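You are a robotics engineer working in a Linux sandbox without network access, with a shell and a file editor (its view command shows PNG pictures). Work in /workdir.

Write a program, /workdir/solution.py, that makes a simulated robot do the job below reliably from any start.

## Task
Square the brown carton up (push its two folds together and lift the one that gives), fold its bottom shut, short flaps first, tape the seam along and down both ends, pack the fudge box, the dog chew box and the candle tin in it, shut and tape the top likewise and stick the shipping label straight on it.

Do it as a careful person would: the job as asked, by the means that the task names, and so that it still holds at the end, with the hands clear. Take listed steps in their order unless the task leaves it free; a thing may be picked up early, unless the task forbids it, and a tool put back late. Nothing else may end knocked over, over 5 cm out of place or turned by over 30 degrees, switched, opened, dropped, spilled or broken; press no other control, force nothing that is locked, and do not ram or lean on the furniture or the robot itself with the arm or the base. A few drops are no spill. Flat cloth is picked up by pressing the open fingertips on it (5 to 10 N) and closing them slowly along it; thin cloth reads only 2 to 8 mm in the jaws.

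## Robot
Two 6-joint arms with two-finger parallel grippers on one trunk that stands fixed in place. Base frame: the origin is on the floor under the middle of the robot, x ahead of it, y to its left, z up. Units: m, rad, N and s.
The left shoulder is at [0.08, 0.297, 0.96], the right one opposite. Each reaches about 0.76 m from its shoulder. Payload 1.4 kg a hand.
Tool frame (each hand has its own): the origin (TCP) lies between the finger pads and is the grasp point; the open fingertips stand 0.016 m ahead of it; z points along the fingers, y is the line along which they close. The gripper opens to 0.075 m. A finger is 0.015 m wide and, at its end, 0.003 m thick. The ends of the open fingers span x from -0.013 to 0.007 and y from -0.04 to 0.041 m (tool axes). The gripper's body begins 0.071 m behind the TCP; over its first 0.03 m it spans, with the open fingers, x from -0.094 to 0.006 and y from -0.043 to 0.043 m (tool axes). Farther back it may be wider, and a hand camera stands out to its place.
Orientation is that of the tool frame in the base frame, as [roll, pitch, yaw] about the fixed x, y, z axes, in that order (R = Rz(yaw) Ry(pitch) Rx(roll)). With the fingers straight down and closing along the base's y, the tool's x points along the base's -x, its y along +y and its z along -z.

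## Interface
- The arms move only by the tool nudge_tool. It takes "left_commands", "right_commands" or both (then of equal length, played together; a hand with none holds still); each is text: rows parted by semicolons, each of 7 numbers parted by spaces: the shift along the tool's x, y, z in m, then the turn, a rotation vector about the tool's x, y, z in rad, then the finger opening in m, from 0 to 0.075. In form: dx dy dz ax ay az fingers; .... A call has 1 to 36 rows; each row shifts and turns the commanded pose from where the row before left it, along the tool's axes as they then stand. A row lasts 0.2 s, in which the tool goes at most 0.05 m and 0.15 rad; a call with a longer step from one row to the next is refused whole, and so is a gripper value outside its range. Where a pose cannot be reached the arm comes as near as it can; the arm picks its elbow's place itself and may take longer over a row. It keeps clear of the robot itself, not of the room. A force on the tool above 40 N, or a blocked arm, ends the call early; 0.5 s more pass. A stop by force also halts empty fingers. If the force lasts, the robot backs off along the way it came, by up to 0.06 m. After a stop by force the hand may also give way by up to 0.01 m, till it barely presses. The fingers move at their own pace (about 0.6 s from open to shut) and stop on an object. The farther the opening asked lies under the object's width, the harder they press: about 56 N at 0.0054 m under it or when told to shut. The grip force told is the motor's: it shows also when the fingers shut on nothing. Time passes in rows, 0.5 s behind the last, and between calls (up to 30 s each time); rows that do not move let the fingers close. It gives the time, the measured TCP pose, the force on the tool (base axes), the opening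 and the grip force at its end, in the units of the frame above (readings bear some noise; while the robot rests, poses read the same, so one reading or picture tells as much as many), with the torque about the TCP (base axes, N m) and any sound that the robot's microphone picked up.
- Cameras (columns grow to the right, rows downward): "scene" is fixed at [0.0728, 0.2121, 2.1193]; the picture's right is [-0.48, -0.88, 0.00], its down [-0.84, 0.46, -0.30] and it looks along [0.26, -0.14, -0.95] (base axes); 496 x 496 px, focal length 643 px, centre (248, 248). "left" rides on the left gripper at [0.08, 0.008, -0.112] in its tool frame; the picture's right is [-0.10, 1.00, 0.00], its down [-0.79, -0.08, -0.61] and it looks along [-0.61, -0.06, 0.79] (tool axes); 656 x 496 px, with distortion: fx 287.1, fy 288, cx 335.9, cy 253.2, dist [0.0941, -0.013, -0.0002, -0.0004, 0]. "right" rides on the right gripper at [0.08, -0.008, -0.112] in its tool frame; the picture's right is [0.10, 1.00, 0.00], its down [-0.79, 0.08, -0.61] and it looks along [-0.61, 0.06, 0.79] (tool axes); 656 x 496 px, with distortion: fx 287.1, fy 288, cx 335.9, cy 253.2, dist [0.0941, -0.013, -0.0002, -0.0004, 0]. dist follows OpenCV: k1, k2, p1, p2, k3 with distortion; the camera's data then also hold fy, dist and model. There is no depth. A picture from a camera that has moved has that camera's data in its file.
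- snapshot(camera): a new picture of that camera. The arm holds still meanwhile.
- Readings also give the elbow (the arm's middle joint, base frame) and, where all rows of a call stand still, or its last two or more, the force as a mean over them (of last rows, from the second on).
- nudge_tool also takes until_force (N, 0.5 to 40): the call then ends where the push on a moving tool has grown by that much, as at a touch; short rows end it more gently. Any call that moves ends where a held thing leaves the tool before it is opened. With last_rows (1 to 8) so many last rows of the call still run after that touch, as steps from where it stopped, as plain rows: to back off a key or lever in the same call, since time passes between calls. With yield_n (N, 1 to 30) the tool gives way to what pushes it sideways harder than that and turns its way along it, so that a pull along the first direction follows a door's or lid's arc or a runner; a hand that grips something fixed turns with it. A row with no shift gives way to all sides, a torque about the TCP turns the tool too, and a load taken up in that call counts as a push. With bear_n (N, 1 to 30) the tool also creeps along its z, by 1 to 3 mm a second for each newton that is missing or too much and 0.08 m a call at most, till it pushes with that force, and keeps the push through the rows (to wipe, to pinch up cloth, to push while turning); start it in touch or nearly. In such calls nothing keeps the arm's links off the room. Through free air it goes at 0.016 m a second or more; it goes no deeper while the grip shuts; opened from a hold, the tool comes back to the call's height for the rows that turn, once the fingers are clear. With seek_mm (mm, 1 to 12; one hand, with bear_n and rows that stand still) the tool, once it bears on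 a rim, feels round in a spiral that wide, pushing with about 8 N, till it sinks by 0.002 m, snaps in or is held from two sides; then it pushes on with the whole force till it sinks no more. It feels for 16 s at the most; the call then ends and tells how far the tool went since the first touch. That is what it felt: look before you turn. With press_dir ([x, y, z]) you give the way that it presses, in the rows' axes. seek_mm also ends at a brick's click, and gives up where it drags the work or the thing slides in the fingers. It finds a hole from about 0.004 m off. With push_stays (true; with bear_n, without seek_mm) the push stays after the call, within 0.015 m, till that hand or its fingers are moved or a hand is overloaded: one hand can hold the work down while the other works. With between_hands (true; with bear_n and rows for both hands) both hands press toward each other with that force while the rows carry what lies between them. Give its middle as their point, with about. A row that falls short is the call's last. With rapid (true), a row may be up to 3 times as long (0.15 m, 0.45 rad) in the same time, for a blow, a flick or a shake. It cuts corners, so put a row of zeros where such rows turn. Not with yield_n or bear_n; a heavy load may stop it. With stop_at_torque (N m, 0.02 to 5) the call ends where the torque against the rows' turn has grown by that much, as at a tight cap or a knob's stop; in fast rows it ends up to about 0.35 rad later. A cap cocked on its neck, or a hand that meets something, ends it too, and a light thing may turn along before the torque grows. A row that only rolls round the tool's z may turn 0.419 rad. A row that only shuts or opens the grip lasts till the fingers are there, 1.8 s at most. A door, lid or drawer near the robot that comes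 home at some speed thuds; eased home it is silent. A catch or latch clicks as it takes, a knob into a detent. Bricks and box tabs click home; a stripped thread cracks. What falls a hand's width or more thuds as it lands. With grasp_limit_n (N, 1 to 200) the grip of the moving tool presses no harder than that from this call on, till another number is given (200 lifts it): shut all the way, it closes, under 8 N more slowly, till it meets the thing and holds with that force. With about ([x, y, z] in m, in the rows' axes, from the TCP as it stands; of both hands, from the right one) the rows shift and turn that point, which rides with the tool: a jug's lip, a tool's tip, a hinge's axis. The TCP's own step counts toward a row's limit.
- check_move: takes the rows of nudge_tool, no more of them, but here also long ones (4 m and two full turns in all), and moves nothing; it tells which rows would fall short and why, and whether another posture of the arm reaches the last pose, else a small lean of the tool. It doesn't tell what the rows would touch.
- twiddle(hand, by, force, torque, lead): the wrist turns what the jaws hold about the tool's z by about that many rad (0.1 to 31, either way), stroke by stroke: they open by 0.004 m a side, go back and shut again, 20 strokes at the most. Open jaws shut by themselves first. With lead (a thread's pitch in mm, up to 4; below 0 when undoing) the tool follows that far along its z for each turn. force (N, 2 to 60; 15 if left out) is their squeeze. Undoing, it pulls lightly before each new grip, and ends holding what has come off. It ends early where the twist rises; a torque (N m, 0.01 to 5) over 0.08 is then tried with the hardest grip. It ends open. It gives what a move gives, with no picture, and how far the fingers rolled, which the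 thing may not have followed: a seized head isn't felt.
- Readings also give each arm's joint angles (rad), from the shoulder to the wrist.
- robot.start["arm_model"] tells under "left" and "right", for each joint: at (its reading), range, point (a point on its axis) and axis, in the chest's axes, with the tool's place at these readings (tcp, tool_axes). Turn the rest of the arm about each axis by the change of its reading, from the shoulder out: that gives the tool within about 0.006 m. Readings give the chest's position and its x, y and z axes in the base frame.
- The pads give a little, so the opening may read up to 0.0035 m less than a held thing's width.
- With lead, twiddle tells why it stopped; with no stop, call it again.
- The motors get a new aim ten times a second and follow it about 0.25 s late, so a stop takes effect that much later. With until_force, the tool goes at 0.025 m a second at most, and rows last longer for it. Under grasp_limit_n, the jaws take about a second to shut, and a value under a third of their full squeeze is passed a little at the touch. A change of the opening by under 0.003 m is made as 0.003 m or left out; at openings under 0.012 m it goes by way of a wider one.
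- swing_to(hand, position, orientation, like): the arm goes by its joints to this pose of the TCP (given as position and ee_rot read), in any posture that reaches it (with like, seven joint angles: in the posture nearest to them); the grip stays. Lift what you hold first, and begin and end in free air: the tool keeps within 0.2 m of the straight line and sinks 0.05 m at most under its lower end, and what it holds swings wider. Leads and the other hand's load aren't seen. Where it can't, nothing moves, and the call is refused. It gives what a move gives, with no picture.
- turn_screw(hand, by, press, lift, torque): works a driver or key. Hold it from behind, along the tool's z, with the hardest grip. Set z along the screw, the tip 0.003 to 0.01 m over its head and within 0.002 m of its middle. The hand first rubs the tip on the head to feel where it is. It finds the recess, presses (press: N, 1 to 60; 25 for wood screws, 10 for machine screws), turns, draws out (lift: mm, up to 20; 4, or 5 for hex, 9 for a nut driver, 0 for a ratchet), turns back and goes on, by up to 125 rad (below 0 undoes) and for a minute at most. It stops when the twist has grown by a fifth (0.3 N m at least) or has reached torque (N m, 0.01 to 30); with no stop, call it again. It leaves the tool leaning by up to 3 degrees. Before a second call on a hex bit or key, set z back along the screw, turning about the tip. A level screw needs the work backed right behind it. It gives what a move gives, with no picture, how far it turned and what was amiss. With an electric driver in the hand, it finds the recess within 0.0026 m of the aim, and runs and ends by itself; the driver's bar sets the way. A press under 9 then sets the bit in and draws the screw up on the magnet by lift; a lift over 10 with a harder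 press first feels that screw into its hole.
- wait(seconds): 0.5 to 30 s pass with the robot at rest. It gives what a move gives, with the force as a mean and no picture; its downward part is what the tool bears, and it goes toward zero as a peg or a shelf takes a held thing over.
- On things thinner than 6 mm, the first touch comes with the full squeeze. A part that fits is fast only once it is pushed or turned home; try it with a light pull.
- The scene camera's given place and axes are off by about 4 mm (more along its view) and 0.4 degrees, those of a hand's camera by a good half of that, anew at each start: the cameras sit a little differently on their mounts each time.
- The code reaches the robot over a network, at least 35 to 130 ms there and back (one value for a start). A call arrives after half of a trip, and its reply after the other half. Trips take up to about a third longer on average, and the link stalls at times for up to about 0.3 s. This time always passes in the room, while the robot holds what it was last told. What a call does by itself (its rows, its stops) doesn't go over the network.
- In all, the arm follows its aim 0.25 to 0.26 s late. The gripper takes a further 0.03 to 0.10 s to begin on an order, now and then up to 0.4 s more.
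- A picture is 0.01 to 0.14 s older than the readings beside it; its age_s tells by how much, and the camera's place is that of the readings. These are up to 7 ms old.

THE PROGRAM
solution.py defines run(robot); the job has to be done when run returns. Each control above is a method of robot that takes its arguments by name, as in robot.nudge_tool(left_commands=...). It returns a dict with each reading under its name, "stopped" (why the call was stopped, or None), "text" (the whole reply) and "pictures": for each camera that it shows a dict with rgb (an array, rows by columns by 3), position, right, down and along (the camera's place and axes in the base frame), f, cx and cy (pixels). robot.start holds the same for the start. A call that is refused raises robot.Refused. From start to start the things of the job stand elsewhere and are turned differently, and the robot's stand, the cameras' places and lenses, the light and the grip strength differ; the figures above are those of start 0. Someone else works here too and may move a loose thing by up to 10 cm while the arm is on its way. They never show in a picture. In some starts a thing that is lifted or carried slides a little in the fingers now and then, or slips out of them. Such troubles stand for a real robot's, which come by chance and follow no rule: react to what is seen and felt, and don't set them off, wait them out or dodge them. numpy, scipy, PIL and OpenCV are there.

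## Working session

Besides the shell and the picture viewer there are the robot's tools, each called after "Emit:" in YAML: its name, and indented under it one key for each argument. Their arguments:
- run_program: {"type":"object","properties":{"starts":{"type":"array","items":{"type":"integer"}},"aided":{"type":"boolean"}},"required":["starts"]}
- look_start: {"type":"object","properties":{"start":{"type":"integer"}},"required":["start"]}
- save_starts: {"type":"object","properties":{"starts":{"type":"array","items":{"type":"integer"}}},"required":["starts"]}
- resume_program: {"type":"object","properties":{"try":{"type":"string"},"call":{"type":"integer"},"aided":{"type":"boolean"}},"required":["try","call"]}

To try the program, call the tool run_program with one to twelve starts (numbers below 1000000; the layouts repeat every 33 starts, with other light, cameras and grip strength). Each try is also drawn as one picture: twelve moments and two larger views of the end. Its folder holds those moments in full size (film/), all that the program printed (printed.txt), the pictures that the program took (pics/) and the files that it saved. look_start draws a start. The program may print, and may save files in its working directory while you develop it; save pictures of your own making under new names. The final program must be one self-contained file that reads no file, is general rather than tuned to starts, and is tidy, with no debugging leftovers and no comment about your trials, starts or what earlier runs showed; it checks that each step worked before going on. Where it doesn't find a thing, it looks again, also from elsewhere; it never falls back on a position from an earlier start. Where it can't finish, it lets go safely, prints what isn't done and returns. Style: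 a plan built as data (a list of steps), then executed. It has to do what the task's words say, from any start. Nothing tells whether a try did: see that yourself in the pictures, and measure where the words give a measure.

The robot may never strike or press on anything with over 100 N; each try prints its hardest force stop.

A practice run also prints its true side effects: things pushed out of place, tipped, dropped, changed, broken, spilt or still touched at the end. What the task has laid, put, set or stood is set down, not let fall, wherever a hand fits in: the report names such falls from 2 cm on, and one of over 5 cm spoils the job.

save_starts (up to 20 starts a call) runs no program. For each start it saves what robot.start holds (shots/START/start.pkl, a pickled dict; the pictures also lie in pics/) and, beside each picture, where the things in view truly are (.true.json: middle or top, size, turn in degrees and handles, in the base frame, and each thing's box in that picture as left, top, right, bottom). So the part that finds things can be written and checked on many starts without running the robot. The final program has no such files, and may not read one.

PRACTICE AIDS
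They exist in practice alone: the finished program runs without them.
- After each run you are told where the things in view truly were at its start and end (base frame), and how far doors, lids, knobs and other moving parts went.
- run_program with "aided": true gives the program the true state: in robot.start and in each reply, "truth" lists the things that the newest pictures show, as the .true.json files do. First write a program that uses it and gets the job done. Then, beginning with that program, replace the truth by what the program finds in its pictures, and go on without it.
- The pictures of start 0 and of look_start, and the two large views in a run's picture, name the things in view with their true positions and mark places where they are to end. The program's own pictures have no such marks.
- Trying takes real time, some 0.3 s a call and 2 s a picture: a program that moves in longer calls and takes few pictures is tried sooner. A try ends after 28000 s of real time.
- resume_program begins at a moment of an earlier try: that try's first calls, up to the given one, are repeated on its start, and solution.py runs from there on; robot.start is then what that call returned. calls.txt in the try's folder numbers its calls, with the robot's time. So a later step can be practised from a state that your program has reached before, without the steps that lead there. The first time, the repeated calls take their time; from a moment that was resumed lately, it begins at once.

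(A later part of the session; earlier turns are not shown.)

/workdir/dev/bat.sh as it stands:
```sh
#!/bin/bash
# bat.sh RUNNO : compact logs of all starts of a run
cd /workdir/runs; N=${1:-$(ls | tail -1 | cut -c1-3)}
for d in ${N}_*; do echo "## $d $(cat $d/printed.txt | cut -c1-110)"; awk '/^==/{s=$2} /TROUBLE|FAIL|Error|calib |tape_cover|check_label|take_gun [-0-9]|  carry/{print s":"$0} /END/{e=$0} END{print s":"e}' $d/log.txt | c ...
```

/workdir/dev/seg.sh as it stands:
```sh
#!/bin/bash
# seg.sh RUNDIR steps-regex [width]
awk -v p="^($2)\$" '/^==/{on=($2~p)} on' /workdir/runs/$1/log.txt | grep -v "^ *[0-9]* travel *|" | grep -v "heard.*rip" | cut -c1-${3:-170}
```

Emit:
run_program:
  starts: [99,101,105,106,107,111,113,114,115,116,117,118]
  aided: true

```text
start 99: the program ran to its end; ended at 106 s after 76 calls; force stops 0; side effects: none; picture: runs/105_start99/film.png
truly, at the start (base frame, m): brown carton middle [0.474, 0.021, 0.75], turned -89.0 degrees; fudge box middle [0.33, 0.222, 0.766], turned 82.0 degrees; dog chew box middle [0.449, 0.203, 0.768], turned -130.0 degrees; candle tin middle [0.331, -0.306, 0.768], turned 73.0 degrees; shipping label middle [0.591, 0.287, 0.823], turned -89.0 degrees; brown carton back bottom flap middle [0.382, -0.15, 0.76], turned to 0.0 degrees (shut 90.0, open 0.0); brown carton right bottom flap middle [0.386, -0.185, 0.753], turned to -0.0 degrees (shut 90.0, open 0.0); brown carton front bottom flap middle [0.38, 0.02, 0.75], turned to 0.0 degrees (shut 90.0, open 0.0); brown carton back wall middle [0.476, -0.149, 0.76], turned to 178.0 degrees (shut 90.0, open 0.0); brown carton right wall middle [0.476, -0.184, 0.753], turned to 2.0 degrees (shut 90.0, open 0.0); brown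 carton left bottom flap middle [0.384, 0.055, 0.757], turned to 0.0 degrees (shut 90.0, open 0.0); grey packing board middle [0.5, -0.064, 0.744], turned -89.0 degrees; brown carton left wall middle [0.474, 0.056, 0.757], turned to 2.0 degrees (shut 90.0, open 0.0); brown carton back top flap middle [0.57, -0.148, 0.76], turned to 0.0 degrees (shut 90.0, open 0.0); brown carton right top flap middle [0.566, -0.183, 0.753], turned to -0.0 degrees (shut 90.0, open 0.0); brown carton front top flap middle [0.568, 0.022, 0.75], turned to 0.0 degrees (shut 90.0, open 0.0)
truly, at the end (base frame, m): fudge box middle [0.33, 0.222, 0.766], turned 82.0 degrees; brown carton inside top [0.375, 0.059, 0.856], turned -88.0 degrees; dog chew box middle [0.439, 0.292, 0.768], turned -160.0 degrees; candle tin middle [0.331, -0.306, 0.768], turned 73.0 degrees; shipping label middle [0.591, 0.287, 0.823], turned -89.0 degrees; brown carton left top flap middle [0.508, 0.111, 0.802], turned to 0.1 degrees (shut 90.0, open 0.0); brown carton left wall middle [0.418, 0.108, 0.802], turned to 14.8 degrees (shut 90.0, open 0.0); brown carton front top flap middle [0.513, 0.077, 0.771], turned to 0.8 degrees (shut 90.0, open 0.0); brown carton left bottom flap middle [0.328, 0.106, 0.801], turned to 0.3 degrees (shut 90.0, open 0.0); brown carton back wall middle [0.423, -0.095, 0.789], turned to 165.2 degrees (shut 90.0, open 0.0); brown carton back top flap middle [0.517, -0.093, 0.789], turned to -0.6 degrees (shut 90.0, open 0.0); brown carton right top flap middle [0.514, -0.126, 0.758], turned to 0.9 degrees (shut 90.0, open 0.0); brown carton right wall middle [0.424, -0.129, 0.757], turned to 14.8 degrees (shut 90.0, open 0.0); brown carton front bottom flap middle [0.325, 0.072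, 0.77], turned to 0.2 degrees (shut 90.0, open 0.0); brown carton back bottom flap middle [0.329, -0.098, 0.789], turned to -0.5 degrees (shut 90.0, open 0.0); brown carton right bottom flap middle [0.334, -0.131, 0.758], turned to 1.0 degrees (shut 90.0, open 0.0)
truly, parts that move: brown carton back bottom flap turns from 90 (shut) to 0 (open) degrees: 0 at the start, -0.5 to 0 on the way, -0.5 at the end; brown carton right bottom flap turns from 90 (shut) to 0 (open) degrees: -0 at the start, -0 to 1 on the way, 1 at the end; brown carton front bottom flap turns from 90 (shut) to 0 (open) degrees: 0 at the start, 0 to 0.2 on the way, 0.2 at the end; brown carton back wall turns from 90 (shut) to 0 (open) degrees: 178 at the start, 103.1 to 178 on the way, 165.2 at the end; brown carton right wall turns from 90 (shut) to 0 (open) degrees: 2 at the start, 2 to 76.9 on the way, 14.8 at the end; brown carton left bottom flap turns from 90 (shut) to 0 (open) degrees: 0 at the start, 0 to 0.3 on the way, 0.3 at the end; brown carton left wall turns from 90 (shut) to 0 (open) degrees: 2 at the start, 2 to 76.9 on the way, 14.8 at the end; brown carton back top flap turns from 90 (shut) to 0 (open) degrees: 0 at the start, -0.6 to 0 on the way, -0.6 at the end
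Stopped, since a move was cut short: stopped in row 1 (right hand): the arm was blocked (hand on something outside); the commanded pose is now the measured one. Not done: square the carton up; set the walls square; stand the carton bottom up; fold the short bottom flaps; fold the long bottom flaps; press them flat; turn the carton for taping; tape the bottom; turn the carton back; turn the carton over; pack the fudge box; pack the dog chew box; pack the candle tin; fold the short top flaps; fold the long top flaps; press them flat; turn the carton for taping; tape the top; put the tape gun back; stick the label on; clear the hands.

start 101: the program ran to its end; ended at 842 s after 409 calls; force stops 0; side effects: none; picture: runs/105_start101/film.png
truly, at the start (base frame, m): brown carton middle [0.529, 0.056, 0.75], turned -87.0 degrees; fudge box middle [0.315, 0.282, 0.766], turned 65.0 degrees; brown carton inside top [0.484, 0.054, 0.836], turned -87.0 degrees; dog chew box middle [0.447, 0.334, 0.768], turned -2.0 degrees; candle tin middle [0.39, -0.287, 0.768], turned 3.0 degrees; shipping label middle [0.545, 0.31, 0.823], turned -90.0 degrees; brown carton back bottom flap middle [0.443, -0.118, 0.76], turned to 0.0 degrees (shut 90.0, open 0.0); brown carton front bottom flap middle [0.435, 0.052, 0.75], turned to -0.0 degrees (shut 90.0, open 0.0); grey packing board middle [0.45, -0.04, 0.744], turned -90.0 degrees; brown carton left bottom flap middle [0.437, 0.087, 0.757], turned to 0.0 degrees (shut 90.0, open 0.0); brown carton right bottom flap middle [0.448, -0.153, 0.753], turned to -0.0 degrees (shut 90.0, open 0.0); brown carton back wall middle [0.537, -0.114, 0.76], turned to 178.0 degrees (shut 90.0, open 0.0); brown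 carton left wall middle [0.527, 0.091, 0.757], turned to 2.0 degrees (shut 90.0, open 0.0); brown carton back top flap middle [0.63, -0.109, 0.76], turned to 0.0 degrees (shut 90.0, open 0.0); brown carton front top flap middle [0.622, 0.06, 0.75], turned to 0.0 degrees (shut 90.0, open 0.0); brown carton left top flap middle [0.617, 0.095, 0.757], turned to 0.0 degrees (shut 90.0, open 0.0)
truly, at the end (base frame, m): brown carton middle [0.487, -0.037, 0.8], turned -38.0 degrees; shipping label middle [0.462, -0.079, 0.853], turned -127.0 degrees; red tape gun middle [0.444, -0.424, 0.777], turned 11.0 degrees; brown carton back top flap middle [0.407, -0.14, 0.851], turned to 90.2 degrees (shut 90.0, open 0.0); brown carton back wall middle [0.38, -0.174, 0.8], turned to 90.2 degrees (shut 90.0, open 0.0); brown carton right top flap middle [0.495, -0.154, 0.847], turned to 89.9 degrees (shut 90.0, open 0.0); label feeder middle [0.572, 0.31, 0.785], turned -90.0 degrees; brown carton left top flap middle [0.371, -0.057, 0.847], turned to 89.9 degrees (shut 90.0, open 0.0); brown carton right wall middle [0.53, -0.18, 0.8], turned to 89.8 degrees (shut 90.0, open 0.0)
truly, parts that move: brown carton back bottom flap turns from 90 (shut) to 0 (open) degrees: 0 at the start, -6.7 to 90.3 on the way, 90 at the end; brown carton front bottom flap turns from 90 (shut) to 0 (open) degrees: -0 at the start, -0 to 90.3 on the way, 90 at the end; brown carton left bottom flap turns from 90 (shut) to 0 (open) degrees: 0 at the start, 0 to 113.7 on the way, 89.7 at the end; brown carton right bottom flap turns from 90 (shut) to 0 (open) degrees: -0 at the start, -0 to 113.7 on the way, 89.7 at the end; brown carton back wall turns from 90 (shut) to 0 (open) degrees: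 178 at the start, 46.3 to 178 on the way, 90.2 at the end; brown carton left wall turns from 90 (shut) to 0 (open) degrees: 2 at the start, 2 to 133.7 on the way, 89.8 at the end; brown carton back top flap turns from 90 (shut) to 0 (open) degrees: 0 at the start, -1 to 90.3 on the way, 90.2 at the end; brown carton front top flap turns from 90 (shut) to 0 (open) degrees: 0 at the start, -4.3 to 90.3 on the way, 90.2 at the end
The carton is packed, taped and labelled.

start 105: the program ran to its end; ended at 786 s after 403 calls; force stops 0; side effects: none; picture: runs/105_start105/film.png
truly, at the start (base frame, m): brown carton middle [0.469, -0.045, 0.75], turned -90.0 degrees; fudge box middle [0.333, 0.142, 0.766], turned 103.0 degrees; brown carton inside top [0.424, -0.045, 0.836], turned -90.0 degrees; dog chew box middle [0.471, 0.183, 0.768], turned -15.0 degrees; candle tin middle [0.356, -0.394, 0.768], turned -90.0 degrees; shipping label middle [0.59, 0.219, 0.823], turned -90.0 degrees; brown carton front bottom flap middle [0.375, -0.044, 0.75], turned to 0.0 degrees (shut 90.0, open 0.0); brown carton left bottom flap middle [0.379, -0.009, 0.757], turned to 0.0 degrees (shut 90.0, open 0.0); brown carton back bottom flap middle [0.374, -0.214, 0.76], turned to 0.0 degrees (shut 90.0, open 0.0); brown carton left wall middle [0.469, -0.01, 0.757], turned to 2.0 degrees (shut 90.0, open 0.0); brown carton back wall middle [0.468, -0.215, 0.76], turned to 178.0 degrees (shut 90.0, open 0.0); grey packing board middle [0.493, -0.13, 0.744], turned -90.0 degrees; brown carton left top flap middle [0.559, -0.01, 0.757], turned to 0.0 degrees (shut 90.0, open 0.0); brown carton front top flap middle [0.562, -0.045, 0.75], turned to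 0.0 degrees (shut 90.0, open 0.0); brown carton back top flap middle [0.561, -0.215, 0.76], turned to 0.0 degrees (shut 90.0, open 0.0)
truly, at the end (base frame, m): brown carton middle [0.493, -0.034, 0.8], turned -38.0 degrees; shipping label middle [0.466, -0.075, 0.853], turned -128.0 degrees; red tape gun middle [0.481, -0.509, 0.777], turned 10.0 degrees; brown carton back top flap middle [0.414, -0.138, 0.851], turned to 90.1 degrees (shut 90.0, open 0.0); brown carton back wall middle [0.388, -0.173, 0.8], turned to 90.5 degrees (shut 90.0, open 0.0); brown carton right top flap middle [0.502, -0.152, 0.847], turned to 89.9 degrees (shut 90.0, open 0.0)
truly, parts that move: brown carton front bottom flap turns from 90 (shut) to 0 (open) degrees: 0 at the start, -3 to 90.3 on the way, 90 at the end; brown carton left bottom flap turns from 90 (shut) to 0 (open) degrees: 0 at the start, 0 to 112.7 on the way, 89.7 at the end; brown carton back bottom flap turns from 90 (shut) to 0 (open) degrees: 0 at the start, -6.5 to 90.3 on the way, 90 at the end; brown carton left wall turns from 90 (shut) to 0 (open) degrees: 2 at the start, 2 to 131.2 on the way, 89.5 at the end; brown carton back wall turns from 90 (shut) to 0 (open) degrees: 178 at the start, 48.8 to 178 on the way, 90.5 at the end; brown carton left top flap turns from 90 (shut) to 0 (open) degrees: 0 at the start, 0 to 110.1 on the way, 89.9 at the end; brown carton front top flap turns from 90 (shut) to 0 (open) degrees: 0 at the start, -5.5 to 90.3 on the way, 90.2 at the end; brown carton back top flap turns from 90 (shut) to 0 (open) degrees: 0 at the start, -0.7 to 90.3 on the way, 90.1 at the end
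The carton is packed, taped and labelled.

start 106: the program ran to its end; ended at 135 s after 95 calls; force stops 0; side effects: none; picture: runs/105_start106/film.png
truly, at the start (base frame, m): brown carton middle [0.525, 0.045, 0.75], turned -90.0 degrees; fudge box middle [0.41, 0.29, 0.766], turned -86.0 degrees; brown carton inside top [0.48, 0.045, 0.836], turned -90.0 degrees; dog chew box middle [0.496, 0.324, 0.768], turned 79.0 degrees; candle tin middle [0.395, -0.283, 0.768], turned 96.0 degrees; shipping label middle [0.645, 0.31, 0.823], turned -90.0 degrees; brown carton back bottom flap middle [0.431, -0.125, 0.76], turned to 0.0 degrees (shut 90.0, open 0.0); brown carton right bottom flap middle [0.435, -0.16, 0.753], turned to -0.0 degrees (shut 90.0, open 0.0); brown carton front bottom flap middle [0.431, 0.045, 0.75], turned to 0.0 degrees (shut 90.0, open 0.0); brown carton left bottom flap middle [0.435, 0.08, 0.757], turned to 0.0 degrees (shut 90.0, open 0.0); brown carton back wall middle [0.525, -0.125, 0.76], turned to 178.0 degrees (shut 90.0, open 0.0); grey packing board middle [0.55, -0.04, 0.744], turned -90.0 degrees; brown carton left wall middle [0.525, 0.08, 0.757], turned to 2.0 degrees (shut 90.0, open 0.0); brown carton back top flap middle [0.619, -0.125, 0.76], turned to 0.0 degrees (shut 90.0, open 0.0)
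truly, at the end (base frame, m): fudge box middle [0.411, 0.338, 0.766], turned -86.0 degrees; brown carton inside top [0.443, 0.036, 0.836], turned -91.0 degrees; dog chew box middle [0.496, 0.324, 0.768], turned 79.0 degrees; candle tin middle [0.409, -0.32, 0.768], turned 96.0 degrees; shipping label middle [0.645, 0.31, 0.823], turned -90.0 degrees; brown carton back wall middle [0.486, -0.13, 0.794], turned to 166.4 degrees (shut 90.0, open 0.0); brown carton left wall middle [0.488, 0.073, 0.774], turned to 13.6 degrees (shut 90.0, open 0.0); brown carton back top flap middle [0.58, -0.131, 0.794], turned to 0.0 degrees (shut 90.0, open 0.0); brown carton back bottom flap middle [0.392, -0.129, 0.794], turned to 0.0 degrees (shut 90.0, open 0.0); brown carton left top flap middle [0.578, 0.072, 0.774], turned to 0.0 degrees (shut 90.0, open 0.0); brown carton left bottom flap middle [0.398, 0.074, 0.774], turned to 0.0 degrees (shut 90.0, open 0.0); brown carton front top flap middle [0.581, 0.034, 0.75], turned to -0.0 degrees (shut 90.0, open 0.0); brown carton front bottom flap middle [0.394, 0.036, 0.75], turned to 0.0 degrees (shut 90.0, open 0.0); grey packing board middle [0.55, -0.04, 0.744], turned -90.0 degrees; red tape gun middle [0.539, -0.416, 0.777], turned 10.0 degrees; label feeder middle [0.671, 0.31, 0.785], turned -90.0 degrees
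truly, parts that move: brown carton back bottom flap turns from 90 (shut) to 0 (open) degrees: 0 at the start, 0 to 0 on the way, 0 at the end; brown carton right bottom flap turns from 90 (shut) to 0 (open) degrees: -0 at the start, -0 to -0 on the way, -0 at the end; brown carton front bottom flap turns from 90 (shut) to 0 (open) degrees: 0 at the start, 0 to 0 on the way, 0 at the end; brown carton left bottom flap turns from 90 (shut) to 0 (open) degrees: 0 at the start, 0 to 0 on the way, 0 at the end; brown carton back wall turns from 90 (shut) to 0 (open) degrees: 178 at the start, 157.2 to 178 on the way, 166.4 at the end; brown carton left wall turns from 90 (shut) to 0 (open) degrees: 2 at the start, 2 to 22.8 on the way, 13.6 at the end; brown carton back top flap turns from 90 (shut) to 0 (open) degrees: 0 at the start, 0 to 0 on the way, 0 at the end; brown carton left top flap turns from 90 (shut) to 0 (open) degrees: 0 at the start, 0 to 0 on the way, 0 at the end
Stopped, since a move was cut short: stopped in row 1 (right hand): the arm was blocked (hand on something outside); the commanded pose is now the measured one. Not done: square the carton up; set the walls square; stand the carton bottom up; fold the short bottom flaps; fold the long bottom flaps; press them flat; turn the carton for taping; tape the bottom; turn the carton back; turn the carton over; pack the fudge box; pack the dog chew box; pack the candle tin; fold the short top flaps; fold the long top flaps; press them flat; turn the carton for taping; tape the top; put the tape gun back; stick the label on; clear the hands.

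start 107: the program ran to its end; ended at 960 s after 464 calls; force stops 0; side effects: none; picture: runs/105_start107/film.png
truly, at the start (base frame, m): brown carton middle [0.396, -0.039, 0.75], turned -78.0 degrees; fudge box middle [0.289, 0.183, 0.766], turned -113.0 degrees; brown carton inside top [0.353, -0.048, 0.836], turned -78.0 degrees; dog chew box middle [0.428, 0.235, 0.768], turned 55.0 degrees; candle tin middle [0.312, -0.407, 0.768], turned -90.0 degrees; shipping label middle [0.541, 0.208, 0.823], turned -90.0 degrees; brown carton front bottom flap middle [0.304, -0.059, 0.75], turned to 0.0 degrees (shut 90.0, open 0.0); brown carton left bottom flap middle [0.301, -0.023, 0.757], turned to 0.0 degrees (shut 90.0, open 0.0); brown carton back bottom flap middle [0.34, -0.225, 0.76], turned to 0.0 degrees (shut 90.0, open 0.0); brown carton left wall middle [0.389, -0.005, 0.757], turned to 2.0 degrees (shut 90.0, open 0.0); brown carton back wall middle [0.432, -0.205, 0.76], turned to 178.0 degrees (shut 90.0, open 0.0); grey packing board middle [0.447, -0.142, 0.744], turned -90.0 degrees; brown carton front top flap middle [0.488, -0.02, 0.75], turned to 0.0 degrees (shut 90.0, open 0.0); brown carton left top flap middle [0.477, 0.014, 0.757], turned to 0.0 degrees (shut 90.0, open 0.0); brown carton back top flap middle [0.523, -0.186, 0.76], turned to 0.0 degrees (shut 90.0, open 0.0)
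truly, at the end (base frame, m): brown carton middle [0.487, -0.037, 0.8], turned -38.0 degrees; shipping label middle [0.462, -0.077, 0.853], turned -128.0 degrees; red tape gun middle [0.439, -0.522, 0.777], turned 9.0 degrees; brown carton back top flap middle [0.409, -0.141, 0.851], turned to 90.1 degrees (shut 90.0, open 0.0); brown carton back wall middle [0.383, -0.175, 0.8], turned to 91.1 degrees (shut 90.0, open 0.0); brown carton right top flap middle [0.497, -0.155, 0.847], turned to 89.9 degrees (shut 90.0, open 0.0)
truly, parts that move: brown carton front bottom flap turns from 90 (shut) to 0 (open) degrees: 0 at the start, -1.5 to 90.3 on the way, 90 at the end; brown carton left bottom flap turns from 90 (shut) to 0 (open) degrees: 0 at the start, 0 to 110.9 on the way, 89.7 at the end; brown carton back bottom flap turns from 90 (shut) to 0 (open) degrees: 0 at the start, -7.2 to 90.3 on the way, 90 at the end; brown carton left wall turns from 90 (shut) to 0 (open) degrees: 2 at the start, 2 to 131.3 on the way, 88.9 at the end; brown carton back wall turns from 90 (shut) to 0 (open) degrees: 178 at the start, 48.7 to 178 on the way, 91.1 at the end; brown carton front top flap turns from 90 (shut) to 0 (open) degrees: 0 at the start, -5 to 90.3 on the way, 90.2 at the end; brown carton left top flap turns from 90 (shut) to 0 (open) degrees: 0 at the start, 0 to 109.5 on the way, 89.9 at the end; brown carton back top flap turns from 90 (shut) to 0 (open) degrees: 0 at the start, -1.5 to 90.3 on the way, 90.1 at the end
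The carton is packed, taped and labelled.

start 111: the program ran to its end; ended at 820 s after 414 calls; force stops 0; side effects: none; picture: runs/105_start111/film.png
truly, at the start (base frame, m): brown carton middle [0.524, -0.083, 0.75], turned -89.0 degrees; fudge box middle [0.391, 0.12, 0.766], turned -80.0 degrees; brown carton inside top [0.479, -0.084, 0.836], turned -89.0 degrees; dog chew box middle [0.523, 0.186, 0.768], turned 40.0 degrees; candle tin middle [0.419, -0.435, 0.768], turned -89.0 degrees; shipping label middle [0.64, 0.183, 0.823], turned -89.0 degrees; brown carton front bottom flap middle [0.43, -0.085, 0.75], turned to 0.0 degrees (shut 90.0, open 0.0); brown carton left bottom flap middle [0.433, -0.049, 0.757], turned to 0.0 degrees (shut 90.0, open 0.0); brown carton back bottom flap middle [0.432, -0.254, 0.76], turned to 0.0 degrees (shut 90.0, open 0.0); brown carton right bottom flap middle [0.437, -0.29, 0.753], turned to -0.0 degrees (shut 90.0, open 0.0); brown carton left wall middle [0.523, -0.048, 0.757], turned to 2.0 degrees (shut 90.0, open 0.0); brown carton back wall middle [0.526, -0.253, 0.76], turned to 178.0 degrees (shut 90.0, open 0.0); grey packing board middle [0.55, -0.168, 0.744], turned -89.0 degrees; brown carton right wall middle [0.527, -0.288, 0.753], turned to 2.0 degrees (shut 90.0, open 0.0); brown carton left top flap middle [0.613, -0.047, 0.757], turned to 0.0 degrees (shut 90.0, open 0.0); brown carton front top flap middle [0.618, -0.082, 0.75], turned to 0.0 degrees (shut 90.0, open 0.0)
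truly, at the end (base frame, m): brown carton middle [0.513, -0.037, 0.8], turned -38.0 degrees; shipping label middle [0.481, -0.076, 0.853], turned -128.0 degrees; brown carton back wall middle [0.407, -0.175, 0.8], turned to 90.2 degrees (shut 90.0, open 0.0); brown carton back top flap middle [0.434, -0.141, 0.851], turned to 90.2 degrees (shut 90.0, open 0.0); red tape gun middle [0.547, -0.548, 0.777], turned 11.0 degrees; brown carton right top flap middle [0.522, -0.154, 0.847], turned to 90.0 degrees (shut 90.0, open 0.0)
truly, parts that move: brown carton front bottom flap turns from 90 (shut) to 0 (open) degrees: 0 at the start, 0 to 90.3 on the way, 90.2 at the end; brown carton left bottom flap turns from 90 (shut) to 0 (open) degrees: 0 at the start, 0 to 114.6 on the way, 89.7 at the end; brown carton back bottom flap turns from 90 (shut) to 0 (open) degrees: 0 at the start, -7.5 to 90.3 on the way, 90 at the end; brown carton right bottom flap turns from 90 (shut) to 0 (open) degrees: -0 at the start, -0 to 116.1 on the way, 89.7 at the end; brown carton left wall turns from 90 (shut) to 0 (open) degrees: 2 at the start, 2 to 134.6 on the way, 89.8 at the end; brown carton back wall turns from 90 (shut) to 0 (open) degrees: 178 at the start, 45.4 to 178 on the way, 90.2 at the end; brown carton right wall turns from 90 (shut) to 0 (open) degrees: 2 at the start, 2 to 134.6 on the way, 89.8 at the end; brown carton left top flap turns from 90 (shut) to 0 (open) degrees: 0 at the start, 0 to 112.4 on the way, 90 at the end
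The carton is packed, taped and labelled.

start 113: the program ran to its end; ended at 833 s after 402 calls; force stops 0; side effects: none; picture: runs/105_start113/film.png
truly, at the start (base frame, m): brown carton middle [0.425, -0.055, 0.75], turned -90.0 degrees; fudge box middle [0.307, 0.233, 0.766], turned -120.0 degrees; brown carton inside top [0.38, -0.055, 0.836], turned -90.0 degrees; dog chew box middle [0.426, 0.133, 0.768], turned -128.0 degrees; candle tin middle [0.391, -0.38, 0.768], turned -90.0 degrees; shipping label middle [0.545, 0.21, 0.823], turned -90.0 degrees; brown carton back bottom flap middle [0.331, -0.225, 0.76], turned to 0.0 degrees (shut 90.0, open 0.0); brown carton front bottom flap middle [0.331, -0.055, 0.75], turned to 0.0 degrees (shut 90.0, open 0.0); brown carton left bottom flap middle [0.335, -0.02, 0.757], turned to 0.0 degrees (shut 90.0, open 0.0); brown carton back wall middle [0.425, -0.225, 0.76], turned to 178.0 degrees (shut 90.0, open 0.0); grey packing board middle [0.45, -0.14, 0.744], turned -90.0 degrees; brown carton left wall middle [0.425, -0.02, 0.757], turned to 2.0 degrees (shut 90.0, open 0.0); brown carton back top flap middle [0.519, -0.225, 0.76], turned to 0.0 degrees (shut 90.0, open 0.0); brown carton front top flap middle [0.519, -0.055, 0.75], turned to 0.0 degrees (shut 90.0, open 0.0); brown carton left top flap middle [0.515, -0.02, 0.757], turned to 0.0 degrees (shut 90.0, open 0.0); label feeder middle [0.571, 0.21, 0.785], turned -90.0 degrees
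truly, at the end (base frame, m): brown carton middle [0.491, -0.037, 0.8], turned -38.0 degrees; shipping label middle [0.467, -0.074, 0.853], turned -127.0 degrees; red tape gun middle [0.441, -0.521, 0.777], turned 10.0 degrees; brown carton back top flap middle [0.413, -0.142, 0.851], turned to 90.1 degrees (shut 90.0, open 0.0); brown carton back wall middle [0.386, -0.176, 0.8], turned to 90.8 degrees (shut 90.0, open 0.0); brown carton right top flap middle [0.5, -0.155, 0.847], turned to 89.9 degrees (shut 90.0, open 0.0)
truly, parts that move: brown carton back bottom flap turns from 90 (shut) to 0 (open) degrees: 0 at the start, -6.7 to 90.3 on the way, 90 at the end; brown carton front bottom flap turns from 90 (shut) to 0 (open) degrees: 0 at the start, -2.2 to 90.3 on the way, 90 at the end; brown carton left bottom flap turns from 90 (shut) to 0 (open) degrees: 0 at the start, 0 to 110.7 on the way, 89.7 at the end; brown carton back wall turns from 90 (shut) to 0 (open) degrees: 178 at the start, 50.2 to 178 on the way, 90.8 at the end; brown carton left wall turns from 90 (shut) to 0 (open) degrees: 2 at the start, 2 to 129.8 on the way, 89.2 at the end; brown carton back top flap turns from 90 (shut) to 0 (open) degrees: 0 at the start, -0.8 to 90.3 on the way, 90.1 at the end; brown carton front top flap turns from 90 (shut) to 0 (open) degrees: 0 at the start, -2.2 to 90.3 on the way, 90.2 at the end; brown carton left top flap turns from 90 (shut) to 0 (open) degrees: 0 at the start, 0 to 108.7 on the way, 89.9 at the end
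The carton is packed, taped and labelled.

start 114: the program ran to its end; ended at 908 s after 447 calls; force stops 0; side effects: none; picture: runs/105_start114/film.png
truly, at the start (base frame, m): brown carton middle [0.523, -0.06, 0.75], turned -90.0 degrees; fudge box middle [0.409, 0.185, 0.766], turned -86.0 degrees; brown carton inside top [0.478, -0.06, 0.836], turned -90.0 degrees; dog chew box middle [0.504, 0.185, 0.768], turned -92.0 degrees; candle tin middle [0.412, -0.41, 0.768], turned -90.0 degrees; shipping label middle [0.644, 0.205, 0.823], turned -90.0 degrees; brown carton front bottom flap middle [0.429, -0.06, 0.75], turned to 0.0 degrees (shut 90.0, open 0.0); brown carton left bottom flap middle [0.433, -0.025, 0.757], turned to 0.0 degrees (shut 90.0, open 0.0); brown carton back bottom flap middle [0.428, -0.23, 0.76], turned to 0.0 degrees (shut 90.0, open 0.0); brown carton left wall middle [0.523, -0.025, 0.757], turned to 2.0 degrees (shut 90.0, open 0.0); brown carton back wall middle [0.522, -0.23, 0.76], turned to 178.0 degrees (shut 90.0, open 0.0); grey packing board middle [0.548, -0.145, 0.744], turned -90.0 degrees; brown carton left top flap middle [0.613, -0.025, 0.757], turned to 0.0 degrees (shut 90.0, open 0.0); brown carton front top flap middle [0.617, -0.06, 0.75], turned to 0.0 degrees (shut 90.0, open 0.0); brown carton back top flap middle [0.616, -0.23, 0.76], turned to 0.0 degrees (shut 90.0, open 0.0)
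truly, at the end (base frame, m): brown carton middle [0.507, -0.036, 0.8], turned -38.0 degrees; shipping label middle [0.48, -0.075, 0.853], turned -127.0 degrees; brown carton back wall middle [0.406, -0.178, 0.8], turned to 92.2 degrees (shut 90.0, open 0.0); brown carton back top flap middle [0.432, -0.143, 0.851], turned to 90.1 degrees (shut 90.0, open 0.0); red tape gun middle [0.532, -0.522, 0.777], turned 11.0 degrees; brown carton right top flap middle [0.518, -0.156, 0.847], turned to 89.9 degrees (shut 90.0, open 0.0)
truly, parts that move: brown carton front bottom flap turns from 90 (shut) to 0 (open) degrees: 0 at the start, 0 to 90.3 on the way, 90 at the end; brown carton left bottom flap turns from 90 (shut) to 0 (open) degrees: 0 at the start, 0 to 109.9 on the way, 89.7 at the end; brown carton back bottom flap turns from 90 (shut) to 0 (open) degrees: 0 at the start, -7.7 to 90.3 on the way, 90 at the end; brown carton left wall turns from 90 (shut) to 0 (open) degrees: 2 at the start, 2 to 135 on the way, 87.8 at the end; brown carton back wall turns from 90 (shut) to 0 (open) degrees: 178 at the start, 45 to 178 on the way, 92.2 at the end; brown carton left top flap turns from 90 (shut) to 0 (open) degrees: 0 at the start, -2.3 to 110.5 on the way, 89.9 at the end; brown carton front top flap turns from 90 (shut) to 0 (open) degrees: 0 at the start, -1.5 to 90.3 on the way, 90.2 at the end; brown carton back top flap turns from 90 (shut) to 0 (open) degrees: 0 at the start, -1.2 to 90.3 on the way, 90.1 at the end
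The carton is packed, taped and labelled.

start 115: the program ran to its end; ended at 960 s after 473 calls; force stops 0; side effects: none; picture: runs/105_start115/film.png
truly, at the start (base frame, m): brown carton middle [0.371, 0.033, 0.75], turned -89.0 degrees; fudge box middle [0.303, 0.32, 0.766], turned 98.0 degrees; brown carton inside top [0.326, 0.032, 0.836], turned -89.0 degrees; dog chew box middle [0.398, 0.189, 0.768], turned 0.0 degrees; candle tin middle [0.265, -0.319, 0.768], turned -89.0 degrees; shipping label middle [0.488, 0.299, 0.823], turned -89.0 degrees; brown carton back bottom flap middle [0.279, -0.138, 0.76], turned to 0.0 degrees (shut 90.0, open 0.0); brown carton front bottom flap middle [0.277, 0.031, 0.75], turned to 0.0 degrees (shut 90.0, open 0.0); brown carton left bottom flap middle [0.281, 0.067, 0.757], turned to 0.0 degrees (shut 90.0, open 0.0); brown carton back wall middle [0.373, -0.137, 0.76], turned to 178.0 degrees (shut 90.0, open 0.0); grey packing board middle [0.397, -0.052, 0.744], turned -89.0 degrees; brown carton left wall middle [0.37, 0.068, 0.757], turned to 2.0 degrees (shut 90.0, open 0.0); brown carton back top flap middle [0.467, -0.136, 0.76], turned to 0.0 degrees (shut 90.0, open 0.0); brown carton front top flap middle [0.465, 0.034, 0.75], turned to 0.0 degrees (shut 90.0, open 0.0); brown carton left top flap middle [0.46, 0.069, 0.757], turned to 0.0 degrees (shut 90.0, open 0.0); label feeder middle [0.514, 0.299, 0.785], turned -89.0 degrees
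truly, at the end (base frame, m): brown carton middle [0.462, -0.036, 0.8], turned -38.0 degrees; shipping label middle [0.435, -0.078, 0.853], turned -128.0 degrees; red tape gun middle [0.387, -0.432, 0.777], turned 10.0 degrees; brown carton back top flap middle [0.384, -0.141, 0.851], turned to 90.1 degrees (shut 90.0, open 0.0); brown carton back wall middle [0.358, -0.175, 0.8], turned to 91.0 degrees (shut 90.0, open 0.0); label feeder middle [0.516, 0.299, 0.785], turned -90.0 degrees; brown carton right top flap middle [0.472, -0.154, 0.847], turned to 89.9 degrees (shut 90.0, open 0.0); brown carton right wall middle [0.506, -0.18, 0.8], turned to 89.0 degrees (shut 90.0, open 0.0)
truly, parts that move: brown carton back bottom flap turns from 90 (shut) to 0 (open) degrees: 0 at the start, -4.5 to 90.3 on the way, 90 at the end; brown carton front bottom flap turns from 90 (shut) to 0 (open) degrees: 0 at the start, -0.6 to 90.3 on the way, 90 at the end; brown carton left bottom flap turns from 90 (shut) to 0 (open) degrees: 0 at the start, 0 to 112.2 on the way, 89.7 at the end; brown carton back wall turns from 90 (shut) to 0 (open) degrees: 178 at the start, 48.2 to 178 on the way, 91 at the end; brown carton left wall turns from 90 (shut) to 0 (open) degrees: 2 at the start, 2 to 131.8 on the way, 89 at the end; brown carton back top flap turns from 90 (shut) to 0 (open) degrees: 0 at the start, -0.6 to 90.3 on the way, 90.1 at the end; brown carton front top flap turns from 90 (shut) to 0 (open) degrees: 0 at the start, -4.1 to 90.3 on the way, 90.1 at the end; brown carton left top flap turns from 90 (shut) to 0 (open) degrees: 0 at the start, 0 to 109.2 on the way, 89.9 at the end
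The carton is packed, taped and labelled.

start 116: the program ran to its end; ended at 813 s after 398 calls; force stops 0; side effects: none; picture: runs/105_start116/film.png
truly, at the start (base frame, m): brown carton middle [0.433, -0.021, 0.75], turned -86.0 degrees; fudge box middle [0.301, 0.209, 0.766], turned 69.0 degrees; brown carton inside top [0.389, -0.025, 0.836], turned -86.0 degrees; dog chew box middle [0.407, 0.167, 0.768], turned 93.0 degrees; candle tin middle [0.315, -0.355, 0.768], turned -90.0 degrees; shipping label middle [0.545, 0.26, 0.823], turned -90.0 degrees; brown carton back bottom flap middle [0.353, -0.198, 0.76], turned to 0.0 degrees (shut 90.0, open 0.0); brown carton left bottom flap middle [0.341, 0.007, 0.757], turned to 0.0 degrees (shut 90.0, open 0.0); brown carton front bottom flap middle [0.34, -0.028, 0.75], turned to 0.0 degrees (shut 90.0, open 0.0); brown carton back wall middle [0.446, -0.191, 0.76], turned to 178.0 degrees (shut 90.0, open 0.0); brown carton left wall middle [0.43, 0.014, 0.757], turned to 2.0 degrees (shut 90.0, open 0.0); grey packing board middle [0.45, -0.09, 0.744], turned -90.0 degrees; brown carton left top flap middle [0.52, 0.021, 0.757], turned to 0.0 degrees (shut 90.0, open 0.0); brown carton back top flap middle [0.54, -0.183, 0.76], turned to 0.0 degrees (shut 90.0, open 0.0); brown carton front top flap middle [0.527, -0.014, 0.75], turned to 0.0 degrees (shut 90.0, open 0.0); label feeder middle [0.571, 0.26, 0.785], turned -90.0 degrees
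truly, at the end (base frame, m): brown carton middle [0.488, -0.035, 0.8], turned -37.0 degrees; shipping label middle [0.462, -0.074, 0.853], turned -127.0 degrees; red tape gun middle [0.445, -0.469, 0.777], turned 10.0 degrees; brown carton back top flap middle [0.411, -0.14, 0.851], turned to 90.1 degrees (shut 90.0, open 0.0); brown carton back wall middle [0.385, -0.175, 0.8], turned to 90.7 degrees (shut 90.0, open 0.0); brown carton right top flap middle [0.499, -0.152, 0.847], turned to 89.9 degrees (shut 90.0, open 0.0)
truly, parts that move: brown carton back bottom flap turns from 90 (shut) to 0 (open) degrees: 0 at the start, -7.6 to 90.3 on the way, 90 at the end; brown carton left bottom flap turns from 90 (shut) to 0 (open) degrees: 0 at the start, 0 to 112.4 on the way, 89.7 at the end; brown carton front bottom flap turns from 90 (shut) to 0 (open) degrees: 0 at the start, -2.5 to 90.3 on the way, 90 at the end; brown carton back wall turns from 90 (shut) to 0 (open) degrees: 178 at the start, 49 to 178 on the way, 90.7 at the end; brown carton left wall turns from 90 (shut) to 0 (open) degrees: 2 at the start, 2 to 131 on the way, 89.3 at the end; brown carton left top flap turns from 90 (shut) to 0 (open) degrees: 0 at the start, 0 to 110 on the way, 89.9 at the end; brown carton back top flap turns from 90 (shut) to 0 (open) degrees: 0 at the start, -1.4 to 90.3 on the way, 90.1 at the end; brown carton front top flap turns from 90 (shut) to 0 (open) degrees: 0 at the start, -1.9 to 90.3 on the way, 90.2 at the end
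The carton is packed, taped and labelled.

start 117: the program ran to its end; ended at 812 s after 407 calls; force stops 0; side effects: none; picture: runs/105_start117/film.png
truly, at the start (base frame, m): brown carton middle [0.427, 0.084, 0.75], turned -89.0 degrees; fudge box middle [0.276, 0.284, 0.766], turned -90.0 degrees; brown carton inside top [0.382, 0.083, 0.836], turned -89.0 degrees; dog chew box middle [0.371, 0.293, 0.768], turned -166.0 degrees; candle tin middle [0.322, -0.268, 0.768], turned -89.0 degrees; shipping label middle [0.543, 0.351, 0.823], turned -89.0 degrees; brown carton back bottom flap middle [0.335, -0.087, 0.76], turned to 0.0 degrees (shut 90.0, open 0.0); brown carton front bottom flap middle [0.333, 0.083, 0.75], turned to 0.0 degrees (shut 90.0, open 0.0); brown carton left bottom flap middle [0.336, 0.118, 0.757], turned to 0.0 degrees (shut 90.0, open 0.0); brown carton back wall middle [0.429, -0.086, 0.76], turned to 178.0 degrees (shut 90.0, open 0.0); grey packing board middle [0.453, -0.001, 0.744], turned -89.0 degrees; brown carton left wall middle [0.426, 0.119, 0.757], turned to 2.0 degrees (shut 90.0, open 0.0); brown carton back top flap middle [0.523, -0.084, 0.76], turned to 0.0 degrees (shut 90.0, open 0.0); brown carton front top flap middle [0.52, 0.085, 0.75], turned to 0.0 degrees (shut 90.0, open 0.0); brown carton left top flap middle [0.516, 0.12, 0.757], turned to 0.0 degrees (shut 90.0, open 0.0); label feeder middle [0.569, 0.351, 0.785], turned -89.0 degrees
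truly, at the end (base frame, m): brown carton middle [0.479, -0.041, 0.8], turned -39.0 degrees; shipping label middle [0.449, -0.081, 0.853], turned -128.0 degrees; red tape gun middle [0.446, -0.381, 0.777], turned 10.0 degrees; brown carton back top flap middle [0.399, -0.144, 0.851], turned to 90.2 degrees (shut 90.0, open 0.0); brown carton back wall middle [0.372, -0.178, 0.8], turned to 90.5 degrees (shut 90.0, open 0.0); brown carton right top flap middle [0.487, -0.159, 0.847], turned to 90.0 degrees (shut 90.0, open 0.0); label feeder middle [0.57, 0.351, 0.785], turned -89.0 degrees; brown carton right wall middle [0.52, -0.185, 0.8], turned to 89.5 degrees (shut 90.0, open 0.0)
truly, parts that move: brown carton back bottom flap turns from 90 (shut) to 0 (open) degrees: 0 at the start, -7.7 to 90.3 on the way, 90 at the end; brown carton front bottom flap turns from 90 (shut) to 0 (open) degrees: 0 at the start, 0 to 90.3 on the way, 90 at the end; brown carton left bottom flap turns from 90 (shut) to 0 (open) degrees: 0 at the start, 0 to 113.5 on the way, 89.7 at the end; brown carton back wall turns from 90 (shut) to 0 (open) degrees: 178 at the start, 46.7 to 178 on the way, 90.5 at the end; brown carton left wall turns from 90 (shut) to 0 (open) degrees: 2 at the start, 2 to 133.3 on the way, 89.5 at the end; brown carton back top flap turns from 90 (shut) to 0 (open) degrees: 0 at the start, -1.5 to 90.3 on the way, 90.2 at the end; brown carton front top flap turns from 90 (shut) to 0 (open) degrees: 0 at the start, -10.5 to 90.3 on the way, 90.2 at the end; brown carton left top flap turns from 90 (shut) to 0 (open) degrees: 0 at the start, 0 to 111.5 on the way, 89.9 at the end
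The carton is packed, taped and labelled.

start 118: the program ran to its end; ended at 836 s after 421 calls; force stops 0; side effects: none; picture: runs/105_start118/film.png
truly, at the start (base frame, m): brown carton middle [0.53, 0.081, 0.75], turned -85.0 degrees; fudge box middle [0.399, 0.281, 0.766], turned 129.0 degrees; brown carton inside top [0.485, 0.077, 0.836], turned -85.0 degrees; dog chew box middle [0.541, 0.323, 0.768], turned -124.0 degrees; candle tin middle [0.533, -0.27, 0.768], turned 77.0 degrees; shipping label middle [0.645, 0.31, 0.823], turned -90.0 degrees; brown carton back bottom flap middle [0.451, -0.096, 0.76], turned to 0.0 degrees (shut 90.0, open 0.0); brown carton left bottom flap middle [0.437, 0.108, 0.757], turned to 0.0 degrees (shut 90.0, open 0.0); brown carton right bottom flap middle [0.458, -0.131, 0.753], turned to -0.0 degrees (shut 90.0, open 0.0); brown carton front bottom flap middle [0.436, 0.073, 0.75], turned to 0.0 degrees (shut 90.0, open 0.0); brown carton left wall middle [0.526, 0.116, 0.757], turned to 2.0 degrees (shut 90.0, open 0.0); brown carton back wall middle [0.545, -0.088, 0.76], turned to 178.0 degrees (shut 90.0, open 0.0); grey packing board middle [0.55, -0.04, 0.744], turned -90.0 degrees; brown carton left top flap middle [0.616, 0.124, 0.757], turned to 0.0 degrees (shut 90.0, open 0.0); brown carton front top flap middle [0.623, 0.09, 0.75], turned to 0.0 degrees (shut 90.0, open 0.0); label feeder middle [0.671, 0.31, 0.785], turned -90.0 degrees
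truly, at the end (base frame, m): brown carton middle [0.512, -0.038, 0.8], turned -38.0 degrees; shipping label middle [0.48, -0.082, 0.853], turned -128.0 degrees; brown carton back wall middle [0.406, -0.176, 0.8], turned to 90.4 degrees (shut 90.0, open 0.0); brown carton back top flap middle [0.433, -0.142, 0.851], turned to 90.2 degrees (shut 90.0, open 0.0); red tape gun middle [0.54, -0.421, 0.777], turned 10.0 degrees; brown carton right top flap middle [0.521, -0.156, 0.847], turned to 89.9 degrees (shut 90.0, open 0.0)
truly, parts that move: brown carton back bottom flap turns from 90 (shut) to 0 (open) degrees: 0 at the start, -7.5 to 90.3 on the way, 90 at the end; brown carton left bottom flap turns from 90 (shut) to 0 (open) degrees: 0 at the start, 0 to 113.2 on the way, 89.7 at the end; brown carton right bottom flap turns from 90 (shut) to 0 (open) degrees: -0 at the start, -0 to 113.8 on the way, 89.7 at the end; brown carton front bottom flap turns from 90 (shut) to 0 (open) degrees: 0 at the start, 0 to 90.3 on the way, 90 at the end; brown carton left wall turns from 90 (shut) to 0 (open) degrees: 2 at the start, 2 to 135 on the way, 89.6 at the end; brown carton back wall turns from 90 (shut) to 0 (open) degrees: 178 at the start, 45 to 178 on the way, 90.4 at the end; brown carton left top flap turns from 90 (shut) to 0 (open) degrees: 0 at the start, 0 to 111.4 on the way, 89.9 at the end; brown carton front top flap turns from 90 (shut) to 0 (open) degrees: 0 at the start, -11.7 to 90.3 on the way, 90.2 at the end
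The carton is packed, taped and labelled.
```

```bash
cd /workdir; cp -r src src_105; dev/bat.sh 105 110 | grep -v "calib \|take_gun\|  carry\|tape_cover \[1. 1. 1.\]\|check_label\|END" | sed 's/a move was cut short: //'; for s in 99 106; do dev/seg.sh 105_start$s 2 130 | sed 's/ [a-z][bt]=-\?[0-9]*//g' | grep -B4 -A4 -m1 TROUBLE; done
```

```text
## 105_start101 The carton is packed, taped and labelled.
14:  #35 can FAIL 349,-351,0 s0.43 d0.6 err -1,-8,0
## 105_start105 The carton is packed, taped and labelled.
14:  #35 can FAIL 344,-400,0 s0.23 d2.2 err 3,-6,0
## 105_start106 Stopped, since stopped in row 1 (right hand): the arm was blocked (hand on something out
2:  TROUBLE stopped in row 1 (right hand): the arm was blocked (hand on something outsid
2:  #13 carton FAIL 473,-56,-2 s0.27 d0.9 err -5,-4,-1
2:  #14 carton FAIL 477,-52,-1 s0.29 d0.7 err -1,0,0
2:  #15 carton FAIL 472,-59,0 s0.22 d1.0 err -6,-7,1
2:  TROUBLE the carton is not as expected
## 105_start107 The carton is packed, taped and labelled.
19:  tape_cover [1.   1.   0.25]
19:  tape_cover [1.   1.   0.12]
19:  TROUBLE the tape does not run along the seam and down both ends
19:  tape_cover [1.   1.   0.25]
19:  tape_cover [1.   1.   0.12]
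## 105_start111 The carton is packed, taped and labelled.
14:  #34 can FAIL 410,-441,0 s0.21 d2.4 err 1,-4,0
## 105_start113 The carton is packed, taped and labelled.
14:  #35 can FAIL 360,-403,0 s0.35 d1.3 err -3,-3,0
## 105_start114 The carton is packed, taped and labelled.
14:  #39 can FAIL 404,-417,0 s0.34 d1.8 err 3,-7,0
## 105_start115 The carton is packed, taped and labelled.
13:  TROUBLE stopped in row 5 (left hand): the held thing left the tool; the commanded p
14:  #36 can FAIL 259,-320,0 s0.00 d44721.4 err 1,-1,0
19:  tape_cover [1.   1.   0.88]
19:  tape_cover [1.   1.   0.88]
21:  TROUBLE the label does not lie straight on the carton
21:  #55 shi FAIL 555,237,22 s0.01 d31622.8 err 126,316,60
21:  #56 shi FAIL 479,302,1 s0.00 d44721.4 err 50,381,39
21:  #57 shi FAIL 554,256,6 s0.00 d44721.4 err 125,335,44
21:  #58 shi FAIL 479,302,-3 s0.00 d44721.4 err 50,381,35
21:  #59 shi FAIL 483,302,1 s0.00 d44721.4 err 54,381,39
21:  #60 shi FAIL 479,302,-3 s0.00 d44721.4 err 50,381,35
## 105_start116 The carton is packed, taped and labelled.
14:  #32 can FAIL 308,-361,0 s0.00 d44721.4 err -3,-3,0
## 105_start117 The carton is packed, taped and labelled.
14:  #35 can FAIL 323,-320,0 s0.00 d44721.4 err 3,-6,0
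## 105_start118 The carton is packed, taped and labelled.
## 105_start99 Stopped, since stopped in row 1 (right hand): the arm was blocked (hand on something out
2:  TROUBLE stopped in row 1 (right hand): the arm was blocked (hand on something outsid
2:  #9 carton FAIL 404,-7,3 s0.25 d0.9 err -11,3,2
2:  #10 carton FAIL 411,-8,2 s0.32 d0.5 err -4,2,1
2:  #11 carton FAIL 387,-18,8 s0.19 d1.2 err -28,-8,7
2:  TROUBLE the carton is not as expected
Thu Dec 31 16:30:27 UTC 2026
   55 square C[473,31,805 y-90 t27] |r e3,-89,23 w0 z938
   56 square C[473,32,805 y-90 t28] |r e3,-94,24 w0 z938
   57 square C[472,32,805 y-90 t28] |r e2,-98,26 w0 z939
   58 square C[472,32,806 y-90 t28] |r e2,-102,29 w0 z941
  TROUBLE a move was cut short: stopped in row 1 (right hand): the arm was blocked (hand on something outside); the commanded pose
   59 square C[472,18,764 y-90 t6] W=57 |r e0,0,0 w0 z928
   60 let_go C[474,4,768 y-91 t3] W=77 |l e3,5,11 w34 z762 |r e1,-2,2 w35 z930
   61 let_go C[462,40,836 y-89 t5] W=60 |l e1,16,-3 w35 z818 |r e1,-2,-2 w35 z1004
   62 travel C[419,75,770 y-88 t10] |l e-2,8,1 w75 z1066 |r e1,3,-10 w75 z1056
   74 square C[489,50,806 y-90 t28] |r e-1,-95,26 w0 z940
   75 square |r e-1,-100,27 w0 z941
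   76 square |r e-2,-103,30 w0 z942
   77 square C[489,51,807 y-90 t29] |r e-2,-107,32 w0 z944
  TROUBLE a move was cut short: stopped in row 1 (right hand): the arm was blocked (hand on something outside); the commanded pose
   78 square C[488,35,750 y-91 t0] W=23 |r e0,0,0 w0 z934
   79 let_go W=14 |l e3,5,11 w35 z762 |r e2,-1,3 w35 z936
   80 let_go |l e1,12,0 w35 z821 |r e-1,-1,1 w35 z1013
  #13 carton FAIL 473,-56,-2 s0.27 d0.9 err -5,-4,-1
```

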